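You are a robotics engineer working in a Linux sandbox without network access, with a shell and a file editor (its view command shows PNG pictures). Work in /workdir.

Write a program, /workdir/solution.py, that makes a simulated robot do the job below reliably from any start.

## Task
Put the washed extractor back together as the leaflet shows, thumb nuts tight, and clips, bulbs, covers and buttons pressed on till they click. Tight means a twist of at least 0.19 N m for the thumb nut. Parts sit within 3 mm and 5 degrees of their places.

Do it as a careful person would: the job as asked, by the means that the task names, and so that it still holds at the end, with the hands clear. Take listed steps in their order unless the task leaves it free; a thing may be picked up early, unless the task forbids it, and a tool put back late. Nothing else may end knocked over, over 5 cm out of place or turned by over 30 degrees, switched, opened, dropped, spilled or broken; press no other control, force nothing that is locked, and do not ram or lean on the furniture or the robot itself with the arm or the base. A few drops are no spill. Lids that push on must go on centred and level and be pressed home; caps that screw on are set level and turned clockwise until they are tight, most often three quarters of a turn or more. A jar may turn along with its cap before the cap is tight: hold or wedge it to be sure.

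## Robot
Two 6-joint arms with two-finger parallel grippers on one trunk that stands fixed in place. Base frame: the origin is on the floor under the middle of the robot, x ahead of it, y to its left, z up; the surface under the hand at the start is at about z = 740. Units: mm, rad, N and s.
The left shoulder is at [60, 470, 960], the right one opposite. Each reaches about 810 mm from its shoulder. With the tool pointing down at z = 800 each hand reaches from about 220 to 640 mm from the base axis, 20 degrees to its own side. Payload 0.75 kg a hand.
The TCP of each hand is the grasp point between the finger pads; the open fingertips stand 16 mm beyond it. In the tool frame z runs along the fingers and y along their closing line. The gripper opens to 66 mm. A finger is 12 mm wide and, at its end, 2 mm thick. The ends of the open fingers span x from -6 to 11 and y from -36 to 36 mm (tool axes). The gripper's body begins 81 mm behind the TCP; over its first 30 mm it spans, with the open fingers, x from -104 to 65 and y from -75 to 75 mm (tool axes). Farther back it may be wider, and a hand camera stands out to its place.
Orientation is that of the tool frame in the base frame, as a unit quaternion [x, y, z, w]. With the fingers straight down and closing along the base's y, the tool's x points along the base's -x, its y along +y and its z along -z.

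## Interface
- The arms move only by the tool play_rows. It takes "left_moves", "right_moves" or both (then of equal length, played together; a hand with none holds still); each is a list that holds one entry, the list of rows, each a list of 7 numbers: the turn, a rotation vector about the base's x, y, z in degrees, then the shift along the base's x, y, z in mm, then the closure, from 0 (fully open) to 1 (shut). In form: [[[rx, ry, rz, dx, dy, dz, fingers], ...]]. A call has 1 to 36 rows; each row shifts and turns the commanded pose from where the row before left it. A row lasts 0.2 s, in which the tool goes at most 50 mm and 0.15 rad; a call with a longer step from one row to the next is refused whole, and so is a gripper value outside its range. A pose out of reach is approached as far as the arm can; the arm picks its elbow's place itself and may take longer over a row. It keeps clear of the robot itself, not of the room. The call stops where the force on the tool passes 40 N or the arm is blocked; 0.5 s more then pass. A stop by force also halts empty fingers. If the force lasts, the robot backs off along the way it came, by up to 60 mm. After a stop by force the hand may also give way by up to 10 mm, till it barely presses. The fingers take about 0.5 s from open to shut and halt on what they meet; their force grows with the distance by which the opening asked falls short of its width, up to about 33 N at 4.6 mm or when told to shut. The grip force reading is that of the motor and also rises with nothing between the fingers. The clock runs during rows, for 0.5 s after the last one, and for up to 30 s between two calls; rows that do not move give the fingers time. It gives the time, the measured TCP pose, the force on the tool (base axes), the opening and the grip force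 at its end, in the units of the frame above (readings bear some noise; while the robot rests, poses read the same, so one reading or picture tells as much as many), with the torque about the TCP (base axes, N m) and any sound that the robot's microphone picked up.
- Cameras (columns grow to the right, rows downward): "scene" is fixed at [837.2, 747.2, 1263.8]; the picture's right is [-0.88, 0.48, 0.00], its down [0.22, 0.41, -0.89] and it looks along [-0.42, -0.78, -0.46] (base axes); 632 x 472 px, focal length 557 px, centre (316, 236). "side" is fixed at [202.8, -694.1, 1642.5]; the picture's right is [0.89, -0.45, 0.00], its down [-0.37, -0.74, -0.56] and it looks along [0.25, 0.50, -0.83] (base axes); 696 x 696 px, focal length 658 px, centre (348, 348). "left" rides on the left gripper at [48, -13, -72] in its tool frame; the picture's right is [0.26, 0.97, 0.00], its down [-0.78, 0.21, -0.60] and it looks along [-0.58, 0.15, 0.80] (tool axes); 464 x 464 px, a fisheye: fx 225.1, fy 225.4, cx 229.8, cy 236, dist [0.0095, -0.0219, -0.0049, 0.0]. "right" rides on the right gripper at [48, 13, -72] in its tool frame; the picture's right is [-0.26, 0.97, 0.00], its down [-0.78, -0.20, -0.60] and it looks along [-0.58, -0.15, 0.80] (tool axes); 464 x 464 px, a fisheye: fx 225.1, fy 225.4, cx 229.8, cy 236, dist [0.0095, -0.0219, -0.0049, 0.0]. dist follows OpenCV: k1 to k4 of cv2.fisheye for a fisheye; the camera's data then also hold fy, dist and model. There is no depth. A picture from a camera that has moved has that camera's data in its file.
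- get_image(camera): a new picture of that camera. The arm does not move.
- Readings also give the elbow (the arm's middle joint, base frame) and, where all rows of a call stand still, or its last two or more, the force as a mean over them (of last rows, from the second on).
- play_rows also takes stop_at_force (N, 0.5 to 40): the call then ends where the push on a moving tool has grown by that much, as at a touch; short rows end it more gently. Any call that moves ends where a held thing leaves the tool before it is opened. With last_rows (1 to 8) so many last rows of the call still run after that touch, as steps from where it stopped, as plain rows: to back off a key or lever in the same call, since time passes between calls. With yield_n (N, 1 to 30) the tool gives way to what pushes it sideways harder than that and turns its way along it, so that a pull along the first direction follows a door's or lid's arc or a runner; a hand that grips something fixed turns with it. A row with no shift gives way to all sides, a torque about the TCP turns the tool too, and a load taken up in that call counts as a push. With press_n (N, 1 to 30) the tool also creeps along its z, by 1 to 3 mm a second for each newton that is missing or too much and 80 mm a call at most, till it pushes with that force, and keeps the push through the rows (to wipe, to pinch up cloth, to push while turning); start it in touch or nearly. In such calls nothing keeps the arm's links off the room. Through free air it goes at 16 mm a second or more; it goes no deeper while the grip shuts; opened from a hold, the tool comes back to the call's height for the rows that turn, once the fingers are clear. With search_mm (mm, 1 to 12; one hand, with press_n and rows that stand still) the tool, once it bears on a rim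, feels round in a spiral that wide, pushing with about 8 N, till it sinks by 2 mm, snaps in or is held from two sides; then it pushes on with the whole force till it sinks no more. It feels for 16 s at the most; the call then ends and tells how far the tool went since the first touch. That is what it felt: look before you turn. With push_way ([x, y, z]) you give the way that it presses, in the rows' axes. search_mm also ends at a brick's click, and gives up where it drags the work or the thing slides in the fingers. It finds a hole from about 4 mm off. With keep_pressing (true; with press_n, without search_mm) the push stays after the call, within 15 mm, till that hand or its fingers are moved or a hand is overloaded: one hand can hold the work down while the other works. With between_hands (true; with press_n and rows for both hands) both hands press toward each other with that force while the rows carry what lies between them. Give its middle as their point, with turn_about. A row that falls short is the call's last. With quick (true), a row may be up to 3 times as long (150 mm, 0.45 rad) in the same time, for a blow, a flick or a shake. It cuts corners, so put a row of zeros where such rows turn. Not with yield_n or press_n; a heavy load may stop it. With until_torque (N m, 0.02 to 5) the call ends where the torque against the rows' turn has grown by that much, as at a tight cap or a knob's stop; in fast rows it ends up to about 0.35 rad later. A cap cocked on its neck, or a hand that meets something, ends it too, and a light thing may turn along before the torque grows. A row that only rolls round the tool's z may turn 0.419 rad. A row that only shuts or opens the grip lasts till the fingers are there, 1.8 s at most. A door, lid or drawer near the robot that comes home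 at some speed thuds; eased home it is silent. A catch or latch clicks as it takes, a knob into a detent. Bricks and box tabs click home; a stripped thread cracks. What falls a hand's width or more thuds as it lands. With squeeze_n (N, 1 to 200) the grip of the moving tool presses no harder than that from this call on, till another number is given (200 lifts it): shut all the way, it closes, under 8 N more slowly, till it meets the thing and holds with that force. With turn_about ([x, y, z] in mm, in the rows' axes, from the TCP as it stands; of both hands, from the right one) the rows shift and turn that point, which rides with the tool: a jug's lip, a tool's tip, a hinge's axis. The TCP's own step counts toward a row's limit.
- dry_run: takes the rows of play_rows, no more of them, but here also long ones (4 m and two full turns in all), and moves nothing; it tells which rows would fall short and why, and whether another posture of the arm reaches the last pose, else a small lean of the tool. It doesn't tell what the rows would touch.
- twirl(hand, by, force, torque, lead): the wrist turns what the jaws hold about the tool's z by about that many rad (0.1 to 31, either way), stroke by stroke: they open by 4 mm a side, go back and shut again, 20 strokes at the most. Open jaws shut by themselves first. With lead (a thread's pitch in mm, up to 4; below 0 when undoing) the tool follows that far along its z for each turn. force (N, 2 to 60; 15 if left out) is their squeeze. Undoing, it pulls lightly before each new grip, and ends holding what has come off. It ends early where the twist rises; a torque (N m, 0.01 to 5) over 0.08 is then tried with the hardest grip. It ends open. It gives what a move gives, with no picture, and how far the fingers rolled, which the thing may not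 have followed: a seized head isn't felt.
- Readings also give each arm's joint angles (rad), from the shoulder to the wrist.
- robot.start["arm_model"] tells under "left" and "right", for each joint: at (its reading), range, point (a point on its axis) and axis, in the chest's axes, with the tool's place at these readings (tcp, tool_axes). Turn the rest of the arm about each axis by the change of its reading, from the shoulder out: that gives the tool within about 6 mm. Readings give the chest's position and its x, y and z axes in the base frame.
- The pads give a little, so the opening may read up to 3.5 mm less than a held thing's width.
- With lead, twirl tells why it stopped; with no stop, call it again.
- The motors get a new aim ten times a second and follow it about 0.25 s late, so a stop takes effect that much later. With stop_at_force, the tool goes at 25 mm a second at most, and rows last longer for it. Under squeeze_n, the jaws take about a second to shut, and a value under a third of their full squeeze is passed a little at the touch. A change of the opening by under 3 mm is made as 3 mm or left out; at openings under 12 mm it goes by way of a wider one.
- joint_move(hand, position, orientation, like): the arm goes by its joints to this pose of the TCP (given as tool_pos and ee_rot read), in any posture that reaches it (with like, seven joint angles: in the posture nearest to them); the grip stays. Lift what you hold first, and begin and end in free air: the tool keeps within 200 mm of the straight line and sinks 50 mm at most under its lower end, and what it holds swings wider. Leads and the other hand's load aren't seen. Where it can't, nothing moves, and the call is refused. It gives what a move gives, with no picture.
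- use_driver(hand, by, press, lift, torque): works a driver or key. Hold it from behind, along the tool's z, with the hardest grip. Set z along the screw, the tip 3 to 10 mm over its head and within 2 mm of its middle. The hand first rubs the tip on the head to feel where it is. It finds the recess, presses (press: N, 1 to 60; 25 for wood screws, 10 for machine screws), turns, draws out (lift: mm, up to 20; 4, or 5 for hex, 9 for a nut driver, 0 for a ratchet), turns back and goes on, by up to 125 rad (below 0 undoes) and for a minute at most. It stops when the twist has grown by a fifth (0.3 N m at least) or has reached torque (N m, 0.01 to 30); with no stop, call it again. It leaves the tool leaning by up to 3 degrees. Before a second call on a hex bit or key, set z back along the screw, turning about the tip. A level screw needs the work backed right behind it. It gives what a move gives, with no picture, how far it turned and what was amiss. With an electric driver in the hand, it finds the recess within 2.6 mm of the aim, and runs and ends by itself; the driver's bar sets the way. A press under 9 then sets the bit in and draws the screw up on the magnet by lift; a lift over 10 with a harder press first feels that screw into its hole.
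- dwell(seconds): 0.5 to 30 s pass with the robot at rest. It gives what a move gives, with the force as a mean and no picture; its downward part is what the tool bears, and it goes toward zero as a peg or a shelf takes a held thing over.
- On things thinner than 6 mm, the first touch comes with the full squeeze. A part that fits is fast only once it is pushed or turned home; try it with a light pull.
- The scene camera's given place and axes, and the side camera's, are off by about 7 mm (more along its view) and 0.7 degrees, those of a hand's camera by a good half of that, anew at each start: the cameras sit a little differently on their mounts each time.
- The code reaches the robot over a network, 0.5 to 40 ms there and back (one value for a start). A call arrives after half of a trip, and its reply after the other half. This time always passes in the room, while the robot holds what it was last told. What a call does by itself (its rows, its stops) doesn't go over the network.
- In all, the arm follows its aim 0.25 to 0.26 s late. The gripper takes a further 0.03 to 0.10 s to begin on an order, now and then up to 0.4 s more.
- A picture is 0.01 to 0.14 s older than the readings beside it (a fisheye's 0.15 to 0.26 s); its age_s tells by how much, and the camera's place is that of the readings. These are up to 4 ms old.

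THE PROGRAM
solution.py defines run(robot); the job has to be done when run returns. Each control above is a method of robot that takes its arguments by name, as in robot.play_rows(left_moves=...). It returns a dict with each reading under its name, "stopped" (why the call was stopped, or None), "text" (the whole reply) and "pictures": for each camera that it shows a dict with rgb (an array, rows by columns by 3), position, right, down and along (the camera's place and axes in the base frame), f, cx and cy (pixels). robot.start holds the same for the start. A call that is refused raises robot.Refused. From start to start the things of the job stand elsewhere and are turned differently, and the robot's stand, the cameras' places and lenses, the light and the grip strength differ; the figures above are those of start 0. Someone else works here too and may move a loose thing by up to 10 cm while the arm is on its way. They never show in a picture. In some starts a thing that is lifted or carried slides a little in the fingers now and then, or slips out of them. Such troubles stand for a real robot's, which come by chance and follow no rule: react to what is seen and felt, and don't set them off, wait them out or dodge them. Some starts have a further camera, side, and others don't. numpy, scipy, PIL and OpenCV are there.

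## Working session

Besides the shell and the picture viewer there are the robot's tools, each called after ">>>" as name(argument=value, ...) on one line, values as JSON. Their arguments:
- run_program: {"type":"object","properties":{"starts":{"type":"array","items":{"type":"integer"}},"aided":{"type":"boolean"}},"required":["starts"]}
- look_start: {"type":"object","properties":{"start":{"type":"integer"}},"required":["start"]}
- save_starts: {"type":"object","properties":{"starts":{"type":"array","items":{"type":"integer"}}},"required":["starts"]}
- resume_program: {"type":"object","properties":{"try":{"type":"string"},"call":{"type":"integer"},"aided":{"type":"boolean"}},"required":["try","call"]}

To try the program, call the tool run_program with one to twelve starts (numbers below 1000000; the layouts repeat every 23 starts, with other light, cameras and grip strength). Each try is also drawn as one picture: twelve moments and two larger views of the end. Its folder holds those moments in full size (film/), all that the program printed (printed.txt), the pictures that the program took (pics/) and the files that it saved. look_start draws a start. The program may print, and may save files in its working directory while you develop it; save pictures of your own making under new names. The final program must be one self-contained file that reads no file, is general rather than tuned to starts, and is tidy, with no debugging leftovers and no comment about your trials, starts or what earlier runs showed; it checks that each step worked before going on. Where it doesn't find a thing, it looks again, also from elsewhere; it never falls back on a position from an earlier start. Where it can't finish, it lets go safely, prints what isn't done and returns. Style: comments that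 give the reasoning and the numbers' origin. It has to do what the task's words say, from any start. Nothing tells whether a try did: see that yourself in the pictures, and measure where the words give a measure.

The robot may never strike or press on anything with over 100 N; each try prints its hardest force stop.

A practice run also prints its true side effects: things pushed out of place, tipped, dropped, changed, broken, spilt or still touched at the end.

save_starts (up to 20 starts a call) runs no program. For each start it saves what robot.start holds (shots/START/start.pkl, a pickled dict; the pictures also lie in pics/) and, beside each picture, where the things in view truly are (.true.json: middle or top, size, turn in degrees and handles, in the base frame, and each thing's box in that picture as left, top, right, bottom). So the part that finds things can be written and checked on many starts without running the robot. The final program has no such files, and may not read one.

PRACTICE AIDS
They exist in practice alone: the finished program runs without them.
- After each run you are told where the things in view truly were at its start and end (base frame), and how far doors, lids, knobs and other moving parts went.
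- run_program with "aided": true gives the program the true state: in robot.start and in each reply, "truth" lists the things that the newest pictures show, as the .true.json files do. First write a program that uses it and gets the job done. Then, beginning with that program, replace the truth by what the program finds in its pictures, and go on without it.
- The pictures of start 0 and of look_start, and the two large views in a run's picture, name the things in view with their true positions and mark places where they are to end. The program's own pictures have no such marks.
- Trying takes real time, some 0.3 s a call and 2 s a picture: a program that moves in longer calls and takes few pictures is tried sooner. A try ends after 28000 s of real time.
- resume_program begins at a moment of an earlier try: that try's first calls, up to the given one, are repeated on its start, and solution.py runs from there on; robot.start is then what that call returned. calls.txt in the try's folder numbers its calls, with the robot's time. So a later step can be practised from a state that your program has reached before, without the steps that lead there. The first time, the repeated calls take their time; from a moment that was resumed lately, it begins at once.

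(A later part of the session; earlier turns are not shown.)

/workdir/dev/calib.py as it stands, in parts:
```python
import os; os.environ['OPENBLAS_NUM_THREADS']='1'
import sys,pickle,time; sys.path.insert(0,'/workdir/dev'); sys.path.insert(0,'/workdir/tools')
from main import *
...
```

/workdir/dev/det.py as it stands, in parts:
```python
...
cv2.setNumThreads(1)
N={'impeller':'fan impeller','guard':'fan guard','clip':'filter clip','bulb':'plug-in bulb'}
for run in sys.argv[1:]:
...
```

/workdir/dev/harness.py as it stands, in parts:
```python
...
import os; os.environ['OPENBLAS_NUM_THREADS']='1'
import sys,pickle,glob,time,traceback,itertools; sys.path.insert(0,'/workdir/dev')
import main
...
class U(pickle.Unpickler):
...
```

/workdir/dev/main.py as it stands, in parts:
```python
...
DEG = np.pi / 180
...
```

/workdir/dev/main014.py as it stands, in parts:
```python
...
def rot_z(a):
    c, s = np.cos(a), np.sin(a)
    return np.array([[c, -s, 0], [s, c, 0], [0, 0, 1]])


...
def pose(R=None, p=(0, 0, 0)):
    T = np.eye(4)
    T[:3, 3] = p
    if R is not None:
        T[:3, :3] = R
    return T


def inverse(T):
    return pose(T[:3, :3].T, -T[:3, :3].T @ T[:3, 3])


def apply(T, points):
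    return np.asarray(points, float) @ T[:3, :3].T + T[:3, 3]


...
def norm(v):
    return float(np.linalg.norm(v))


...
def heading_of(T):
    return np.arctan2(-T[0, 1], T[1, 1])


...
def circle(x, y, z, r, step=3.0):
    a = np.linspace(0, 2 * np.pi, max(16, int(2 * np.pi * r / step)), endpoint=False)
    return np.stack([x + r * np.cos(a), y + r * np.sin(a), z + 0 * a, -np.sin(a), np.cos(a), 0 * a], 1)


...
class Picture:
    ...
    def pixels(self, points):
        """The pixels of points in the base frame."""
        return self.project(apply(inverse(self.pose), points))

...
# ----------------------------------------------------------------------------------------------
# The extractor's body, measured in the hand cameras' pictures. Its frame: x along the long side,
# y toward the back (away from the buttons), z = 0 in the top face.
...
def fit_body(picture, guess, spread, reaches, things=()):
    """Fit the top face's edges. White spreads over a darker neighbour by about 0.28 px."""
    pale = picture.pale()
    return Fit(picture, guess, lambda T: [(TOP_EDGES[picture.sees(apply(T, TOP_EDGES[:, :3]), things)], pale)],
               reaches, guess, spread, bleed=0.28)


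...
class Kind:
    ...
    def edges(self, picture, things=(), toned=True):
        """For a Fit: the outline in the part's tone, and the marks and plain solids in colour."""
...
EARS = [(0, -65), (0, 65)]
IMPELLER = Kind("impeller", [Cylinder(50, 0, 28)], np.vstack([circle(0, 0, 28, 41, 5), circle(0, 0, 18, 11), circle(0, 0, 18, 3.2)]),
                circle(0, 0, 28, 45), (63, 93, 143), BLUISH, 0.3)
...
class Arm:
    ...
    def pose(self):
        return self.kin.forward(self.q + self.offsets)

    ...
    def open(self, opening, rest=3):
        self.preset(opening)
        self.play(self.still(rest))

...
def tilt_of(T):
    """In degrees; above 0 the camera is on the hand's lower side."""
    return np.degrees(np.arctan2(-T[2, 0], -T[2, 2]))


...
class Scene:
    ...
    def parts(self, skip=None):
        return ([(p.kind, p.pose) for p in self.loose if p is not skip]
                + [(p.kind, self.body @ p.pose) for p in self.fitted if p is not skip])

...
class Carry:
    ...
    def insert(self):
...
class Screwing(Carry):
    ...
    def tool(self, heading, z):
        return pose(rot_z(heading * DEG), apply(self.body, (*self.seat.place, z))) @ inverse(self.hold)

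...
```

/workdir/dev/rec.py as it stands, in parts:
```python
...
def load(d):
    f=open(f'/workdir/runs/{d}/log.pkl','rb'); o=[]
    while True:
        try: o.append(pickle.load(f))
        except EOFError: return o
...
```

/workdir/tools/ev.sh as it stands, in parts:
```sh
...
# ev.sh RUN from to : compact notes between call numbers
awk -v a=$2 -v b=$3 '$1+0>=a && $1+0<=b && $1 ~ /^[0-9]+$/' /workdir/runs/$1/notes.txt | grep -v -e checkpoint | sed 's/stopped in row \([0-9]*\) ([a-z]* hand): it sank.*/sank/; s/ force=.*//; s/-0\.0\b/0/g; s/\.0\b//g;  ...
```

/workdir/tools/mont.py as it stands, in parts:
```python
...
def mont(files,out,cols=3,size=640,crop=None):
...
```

```bash
cd /workdir && cat > dev/ds.py <<'EOF'
"""the extracted looks with their truth"""
import sys; sys.path.insert(0,'/workdir/dev')
from harness import *
import collections
NAME={'impeller':'fan impeller','guard':'fan guard','clip':'filter clip','bulb':'plug-in bulb'}
def items(tag,pat='014',kinds=None):
    for f in sorted(glob.glob(f'/workdir/data/{pat}*/*.pkl'),key=lambda f:(f.split('/')[-2],int(os.path.basename(f)[:-4]))):
        key=f+'.tag'
        if f not in INDEX: d=U(open(f,'rb')).load(); INDEX[f]=(d['tag'],d.get('kind') and d['kind'].name)
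        t,k=INDEX[f]
        if t!=tag or (kinds and k not in kinds): continue
        d=U(open(f,'rb')).load(); d['id']=f.split('start')[1][:-4]; yield d
    pickle.dump(INDEX,open('/workdir/data/index','wb'))
INDEX=pickle.load(open('/workdir/data/index','rb')) if os.path.exists('/workdir/data/index') else {}
def true_body(d):
    b=[t for t in d['truth'] if 'extractor' in t['name']]
    return pose(rot_z(b[0]['yaw']*DEG),[*b[0]['centre'][:2],792.3]) if b else None
def true_part(d,near,B=None,within=25):
    """the truth entry nearest to a base-frame point; its centre is carried into the frame in which the body is at B"""
    c=[t for t in d['truth'] if t['name']==NAME.get(d['kind'].name,d['kind'].name)]
    M=B@inverse(true_body(d)) if B is not None else np.eye(4)
    c=[(norm(apply(M,t['centre'])-near),i) for i,t in enumerate(c) for _ in [0]] and sorted(((norm(apply(M,t['centre'])-near),t) for t in c),key=lambda x:x[0])
    if not c or c[0][0]>within: return None
    return dict(c[0][1],at=apply(M,c[0][1]['centre']))
def overlay(pic,parts,crop=None,scale=2,text=''):
    im=cv2.resize(pic.raw[...,::-1],None,fx=scale,fy=scale,interpolation=cv2.INTER_CUBIC)
    for (k,T),col in zip(parts,[(0,0,255),(0,255,0),(255,0,0)]*9):
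        for E,t in k.edges(pic)(T):
            if len(E):
                for u in pic.pixels(apply(T,E[:,:3])): cv2.circle(im,tuple(((u+.5)*scale-.5).round().astype(int)),1,col,-1)
    if crop:
        k,T=parts[0]; u=(pic.pixels(apply(T,[(0,0,k.height/2)]))[0]*scale).astype(int); h=crop*scale//2
        im=np.pad(im,((h,h),(h,h),(0,0)))[max(u[1],0):u[1]+2*h,max(u[0],0):u[0]+2*h].copy()
    cv2.putText(im,text,(5,20),0,.6,(0,0,255),2); return im
sys.path.insert(0,'/workdir/tools'); from mont import mont
EOF
cat > /tmp/a.py <<'EOF'
import sys; sys.path.insert(0,'/workdir/dev')
from ds import *
rows=[]; prev=None
for d in items('sight'):
    k=d['kind']; pic=d['picture']
    if not d['seat'] or true_body(d) is None: continue
    things=[(k.solids,d['result'])]+[(q.solids,T) for q,T in d['parts']]
    b=fit_body(pic,d['body'],[3]*3+[.4*DEG]*3,(7,4,3,2,2),things)
    if b.support<.7: continue
    mid=(0,0,k.height/2); t=true_part(d,apply(d['result'],mid),b.pose)
    if not t: continue
    Rh=rot_z(heading_of(pic.tool))
    e0=(apply(pic.tool@d['hold'],mid)-t['at'])@Rh; e1=(apply(d['result'],mid)-t['at'])@Rh
    first=not(prev and prev[0]==d['id'].split('/')[0] and prev[1] is k and prev[2] is d['seat'] and d['n']-prev[3]<7)
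    first=first and not(prev and prev[0]==d['id'].split('/')[0] and prev[2] is d['seat'] and d['n']-prev[3]<16)
    prev=(d['id'].split('/')[0],k,d['seat'],d['n'])
    rows.append((d['id'],k.name,first,tilt_of(pic.tool),e0,e1,t['tilt'],t['at'],b.pose))
pickle.dump(rows,open('/tmp/rows.pkl','wb'))
for name in dict.fromkeys(r[1] for r in rows):
    R=[r for r in rows if r[1]==name and r[2]]
    e0=np.array([r[4] for r in R]); e1=np.array([r[5] for r in R])
    print(name,len(R),'prior med',np.median(e0,0),'sd',e0.std(0),'| fit med',np.median(e1,0),'sd',e1.std(0),'tilt',np.percentile([r[6] for r in R],[50,90,100]))
for r in rows:
    if r[1]=='thumb nut' and r[2]: print(r[0],round(r[3]),r[4],r[5],r[6])
EOF
python3 /tmp/a.py
```

```text
impeller 11 prior med [0.3 0.3 0. ] sd [1.  0.9 1.7] | fit med [0.  0.5 0.2] sd [0.8 0.9 0.7] tilt [2. 4. 4.]
thumb nut 22 prior med [ 0.3 -0.2  0.4] sd [1.  0.7 1.4] | fit med [ 1.7 -0.3 -0.6] sd [1.4 0.7 1.5] tilt [1. 2. 4.]
guard 11 prior med [0.6 0.4 0.3] sd [0.5 1.2 1.2] | fit med [0.1 0.3 1.4] sd [0.8 1.3 0.8] tilt [3. 4. 4.]
charcoal filter 36 prior med [ 1.1 -0.   0.1] sd [4.  0.7 2.4] | fit med [ 1.1 -0.1  0.3] sd [3.4 0.8 1.7] tilt [ 1.  33.5 40. ]
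grease filter 27 prior med [ 0.4 -0.1  0.3] sd [1.7 0.6 1.8] | fit med [-0.  -0.1  1.3] sd [2.  0.7 1.4] tilt [ 1.  2. 12.]
clip 18 prior med [ 0.2 -0.  -1.6] sd [0.7 0.6 1. ] | fit med [ 0.6 -0.  -1.3] sd [0.7 0.7 1. ] tilt [1.  2.3 3. ]
bulb 26 prior med [-1.2  0.2 -1.1] sd [2.4 1.  3.6] | fit med [-0.1  0.3 -3.3] sd [2.7 1.1 3.9] tilt [ 2.   6.5 36. ]
lamp cover 9 prior med [ 1.4  0.2 -2.6] sd [0.9 1.3 1.5] | fit med [ 1.9  0.2 -1.4] sd [1.3 1.6 1.8] tilt [1. 2. 2.]
grease cup 16 prior med [ 0.5 -0.1  2.9] sd [1.8 0.7 3.5] | fit med [0.6 0.1 1.3] sd [1.9 0.8 2.7] tilt [ 3. 17. 19.]
12/100 27 [ 2.4 -0.3 -0.7] [ 2.2  0.3 -0.5] 1
12/209 21 [-0.8  0.9  0.9] [0.5 0.7 1.5] 2
13/149 21 [ 0.7 -0.2  1.3] [ 1.3  0.2 -0.2] 0
13/313 8 [ 1.6 -0.2  0.7] [ 3.5  0.6 -0.9] 1
14/103 8 [ 0.2 -0.4  2.2] [-0.4 -0.4  1.4] 1
14/177 0 [-0.3 -0.3 -0.8] [ 2.2 -1.  -2.1] 1
15/105 15 [0.3 0.4 1. ] [1.6 0.  0.6] 1
15/199 20 [ 1.8 -0.2  0.6] [ 2.9  0.1 -0.5] 3
16/104 24 [-0.3 -0.4  1.4] [ 0.2 -0.3  1.2] 4
16/203 21 [ 0.9 -0.   2.1] [ 4.2 -0.7  0.8] 1
17/113 15 [ 0.3 -0.2 -0.3] [ 0.5 -0.3  0.8] 0
17/204 0 [-0.9 -0.1 -0.2] [ 1.8 -0.7 -1.7] 1
19/122 0 [ 1.5  1.2 -3.5] [ 2.5  0.6 -3.3] 1
19/197 -1 [-0.4 -0.5  0.1] [ 1.7 -1.1 -2.5] 2
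20/114 26 [-0.1  0.2  3.3] [ 0.3 -0.1  3.1] 2
20/210 13 [-1.2 -0.2 -0.8] [-0.6 -0.4 -0.7] 2
21/117 8 [ 1.8  2.3 -0.5] [ 4.6  1.6 -2.2] 1
21/194 0 [-1.  -0.6  0.2] [ 1.  -1.2 -1.3] 2
22/160 15 [ 0.1 -0.7  0.5] [ 0.8 -0.8  0.4] 0
22/252 -1 [-0.6 -0.3  0.1] [ 1.9 -1.1 -1.9] 2
31/101 8 [1.  0.6 1.5] [ 2.7 -0.  -0.7] 1
31/170 0 [ 1.1  0.2 -1.5] [ 2.7 -0.6 -2.1] 2
```

```bash
cd /workdir && cat > /tmp/b.py <<'EOF'
import pickle,numpy as np; np.set_printoptions(precision=1,suppress=True)
rows=pickle.load(open('/tmp/rows.pkl','rb'))
for r in rows:
    if r[2] and (np.abs(r[4]).max()>3.2 or r[6]>4) and not(r[0].startswith('22/') and int(r[0][3:])>345): print(r[0],r[1][:8],round(r[3]),r[4],r[5],r[6])
EOF
python3 /tmp/b.py; grep -e 'held thing' -e thud -e 'heard: pop' runs/014*/notes.txt | sed 's/runs.014_start//; s/.notes.txt//; s/ *> */ /; s/stopped in row//' | cut -c1-70
```

```text
12/76 impeller -24 [ 1.   0.4 -3.7] [ 1.   0.6 -0.1] 4
12/312 charcoal -20 [-5.7  0.  -0.1] [-5.4  0.   0.1] 1
12/571 bulb -64 [-1.1 -0.   3.9] [-0.1  0.3  3.1] 3
12/682 grease c -17 [-1.  -1.6  2.6] [-1.5 -2.   2.6] 6
13/374 charcoal 8 [10.2 -0.9  1. ] [10.  -1.1 -0.5] 2
13/432 charcoal 5 [ 6.4 -0.1 -2.3] [ 6.1  0.1 -0.4] 6
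13/514 charcoal 27 [ 5.7 -0.1  0.3] [ 2.3 -0.2  2.1] 1
13/537 charcoal 28 [ 0.7 -0.5  5.6] [ 1.9 -0.2  0.9] 2
13/783 grease c 21 [ 0.4 -0.7  3.2] [ 1.  -0.8  0.7] 0
14/391 bulb -50 [-1.4  0.4 -4.9] [-0.8  0.4 -6. ] 2
14/484 bulb -61 [-9.8 -1.8 10.4] [-10.4  -1.7  10.6] 36
14/603 grease c 16 [-3.6 -0.4 -0.3] [-3.7 -0.1  2.3] 2
14/657 grease c 11 [2.  0.5 4.5] [3.1 1.1 0.9] 3
15/429 bulb -59 [-0.9 -0.3 -3.4] [-0.2 -0.2 -3.4] 1
15/522 grease c -25 [-0.3  0.2  4.4] [ 0.5 -0.   2.4] 2
16/294 charcoal 20 [-2.4  2.1  5.6] [-0.1  1.6  3.5] 4
16/693 grease c -2 [-0.   0.3  3.7] [1.7 0.5 5.8] 5
17/256 charcoal 1 [ 5.1 -0.3 -0.5] [ 4.6 -0.5  0.3] 1
18/339 charcoal 1 [ 0.4 -0.6  3.6] [ 0.1 -0.8 -0.2] 0
18/409 grease f 21 [ 3.4 -0.5  6.7] [ 7.2 -0.2  2.3] 1
18/550 bulb -60 [-2.1 -0.1 -7.4] [-1.2 -0.3 -7.5] 27
18/743 lamp cov 0 [ 2.7  0.  -4.3] [ 1.9 -0.2 -1.4] 1
18/838 grease c -1 [ 0.8  0.8 -7.1] [-1.7  0.8 -4.4] 18
18/864 grease c 1 [-1.5 -0.  -2.7] [-1.5 -0.1 -1.5] 16
18/890 grease c 0 [ 2.  -1.2  4.9] [ 1.9 -0.9  1.7] 3
19/122 thumb nu 0 [ 1.5  1.2 -3.5] [ 2.5  0.6 -3.3] 1
19/281 charcoal 40 [ 4.8 -0.1  1.3] [3.1 0.1 1.2] 1
19/493 bulb -63 [-1.7  0.7 -3.7] [-1.7 -0.1 -5.4] 2
20/114 thumb nu 26 [-0.1  0.2  3.3] [ 0.3 -0.1  3.1] 2
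20/273 charcoal 8 [-6.5  0.8  4. ] [-5.3  0.6  3.5] 1
20/351 charcoal 27 [ 6.5 -0.7  1.1] [ 7.1 -0.4  1.4] 1
20/372 charcoal 28 [ 8.6  0.8 -4.3] [ 6.4  0.9 -3.2] 17
20/408 charcoal -20 [-2.4  0.   4.8] [-0.1 -0.2  1.8] 2
20/525 bulb -63 [-1.3  1.6  8.3] [0.7 1.4 7.7] 10
20/687 lamp cov 0 [ 2.3 -0.3 -3.8] [ 2.1 -0.6 -2.3] 1
20/750 grease c -3 [-0.7 -0.8  4.6] [-1.1 -0.4  4.6] 4
20/801 grease c -1 [1.2 0.4 4.9] [0.3 1.  4.1] 1
20/831 grease c 2 [ 5.   0.2 -0.8] [ 4.2  0.6 -1.7] 19
20/856 grease c 28 [ 0.3 -0.3  6.5] [0.2 0.2 3.9] 1
21/512 lamp cov 0 [ 1.3  3.7 -2.6] [ 2.3  4.3 -1.8] 0
21/564 grease c -23 [ 1.8 -0.2 -0.9] [ 1.2  0.3 -1.3] 15
22/303 charcoal 16 [5.5 0.2 1.6] [2.9 0.2 0.8] 1
31/936 grease f -26 [ 5.1  0.8 -3.6] [ 5.3  0.6 -5.2] 12
12:268 t399  4 (left hand): the held thing left the tool
14:215 t378  4 (right hand): the held thing left the tool
14:441 t682  3 (right hand): the held thing left the tool
14:492 t761 the right: [2.1, 4.9, -5.3] |  5 (right hand): the held th
14:720 t1101 heard: pop
14:742 t1127 heard: pop
15:593 t870 heard: pop
16:224 t346 heard: thud, thud
18:708 t1203 heard: pop |  6 (right hand): the force on the tool passe
18:1106 t1902 heard: pop
19:231 t389  4 (right hand): the held thing left the tool
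20:262 t390  4 (right hand): the held thing left the tool
21:232 t368  4 (right hand): the held thing left the tool
22:1466 t2864 heard: thud, thud
```

```bash
cd /workdir && cat > /tmp/a.py <<'EOF'
import sys; sys.path.insert(0,'/workdir/dev')
from ds import *
want={'12':(303,306),'13':(360,372),'17':(245,254),'20':(262,271),'22':(290,301)}
ims=[]
for d in items('find',kinds=['charcoal filter']):
    r,n=d['id'].split('/'); k=d['kind']
    if r in want and want[r][0]<=int(n)<=want[r][1]:
        mid=(0,0,k.height/2); t=true_part(d,apply(d['result'],mid))
        print(d['id'],round(tilt_of(d['picture'].tool)),t and (apply(d['result'],mid)-t['at'])@rot_z(heading_of(d['picture'].tool)),t and (apply(d['before'],mid)-t['at'])@rot_z(heading_of(d['picture'].tool)))
        last=overlay(d['picture'],[(k,d['result'])],text=d['id']); ims.append(last)
S=[overlay(d['picture'],[(d['kind'],d['result'])],text=d['id']) for d in items('sight',kinds=['charcoal filter']) if d['id'] in('13/374','17/256','20/273')]
mont([ims[3],ims[5],ims[7]]+S,'/workdir/v/m1.png',3,464)
EOF
python3 /tmp/a.py
```

```text
12/303 -18 [-1.6 -4.7 -1.3] [-0.8 -4.2 -0.5]
12/306 -20 [-2.1 -4.2 -0. ] [-1.5 -4.7 -1.3]
13/360 7 [ 7.3  2.6 -1.1] [ 7.6  3.6 -1.3]
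13/363 8 [ 6.5  2.8 -0.5] [ 7.3  2.7 -1.1]
17/248 -3 [ 9.8  5.  -0.3] [10.1  4.9 -0.6]
17/250 0 [9.  5.1 0.3] [ 9.8  4.9 -0.3]
20/263 25 [ 2.4 -2.3 -0.5] [ 7.8  2.3 -0.6]
20/266 8 [-3.1  2.8 -0.6] [ 2.  -2.7 -0.5]
22/292 12 [ 5.7 -1.4  0.4] [ 7.1 -0.8 -0.2]
22/295 15 [ 5.1 -1.6  1.4] [ 5.7 -1.4  0.4]
```

View /workdir/v/m1.png

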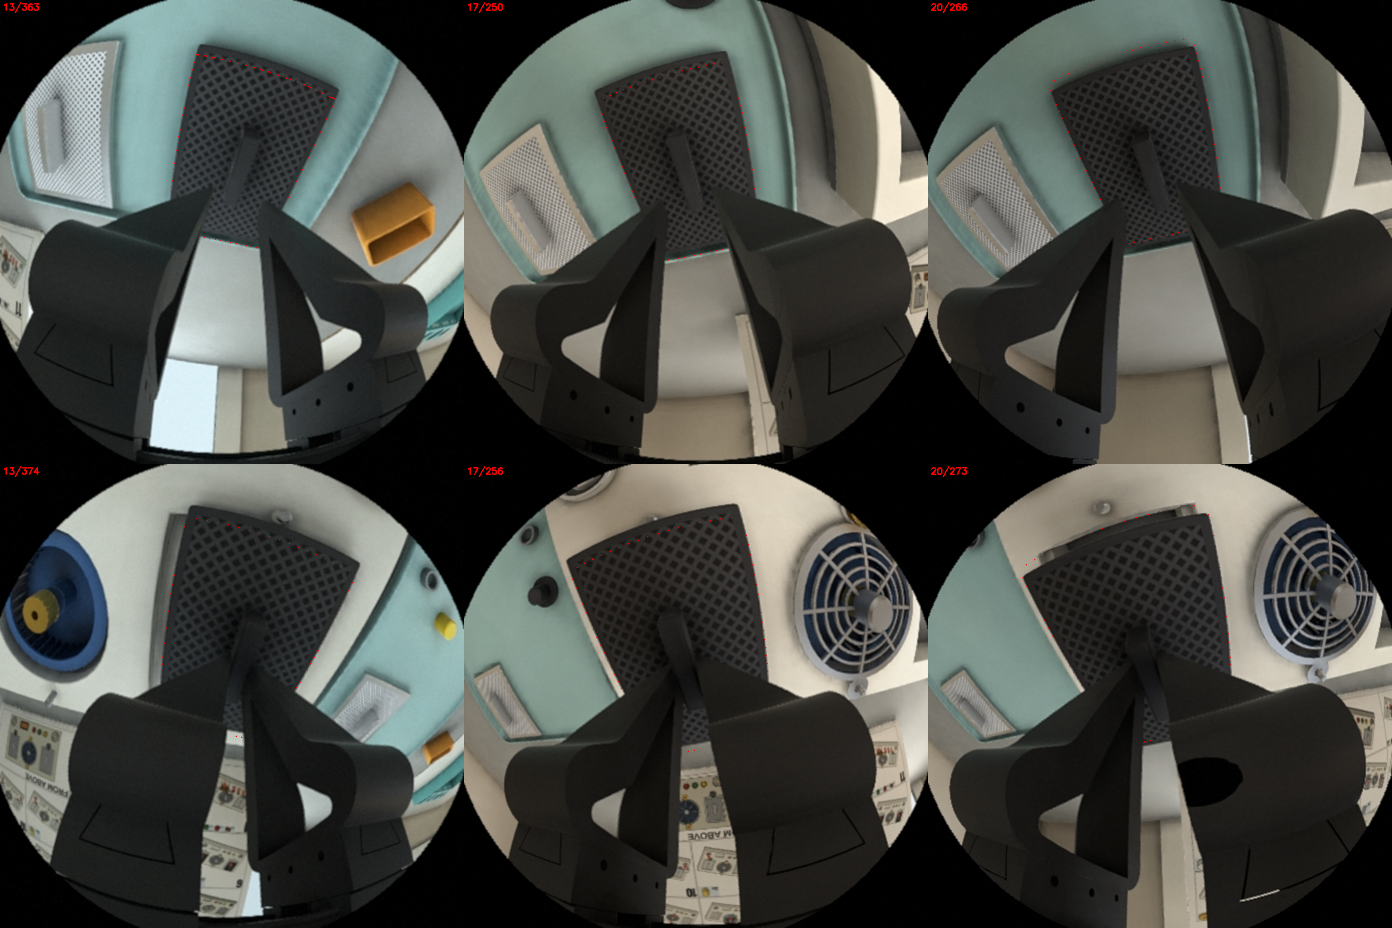

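```bash
cd /workdir; wc -l src/*.py dev/*.py; ls runs | tail -20
```

```text
   196 src/10_geometry.py
   207 src/20_picture.py
    77 src/30_body.py
   174 src/35_parts.py
   203 src/40_arm.py
    72 src/60_survey.py
    98 src/65_scene.py
   170 src/70_plan.py
   178 src/72_planner.py
    31 src/75_steps.py
   250 src/80_carry.py
   170 src/90_job.py
    39 dev/ba_body.py
    44 dev/calib.py
    21 dev/det.py
    35 dev/ds.py
    46 dev/exp_009.py
    38 dev/extract.py
    81 dev/harness.py
    32 dev/joints.py
    35 dev/kin.py
  1826 dev/main.py
  1826 dev/main014.py
    13 dev/notes.py
    24 dev/parts_data.py
    32 dev/plan.py
    36 dev/rec.py
     9 dev/resurvey.py
    13 dev/sect.py
    15 dev/sv.py
    79 dev/vis.py
    21 dev/why.py
  6091 total
008_start1
008_start4
009_start0
009_start3
010_start0
011_start0
012_start3
013_start0
014_start12
014_start13
014_start14
014_start15
014_start16
014_start17
014_start18
014_start19
014_start20
014_start21
014_start22
014_start31
```

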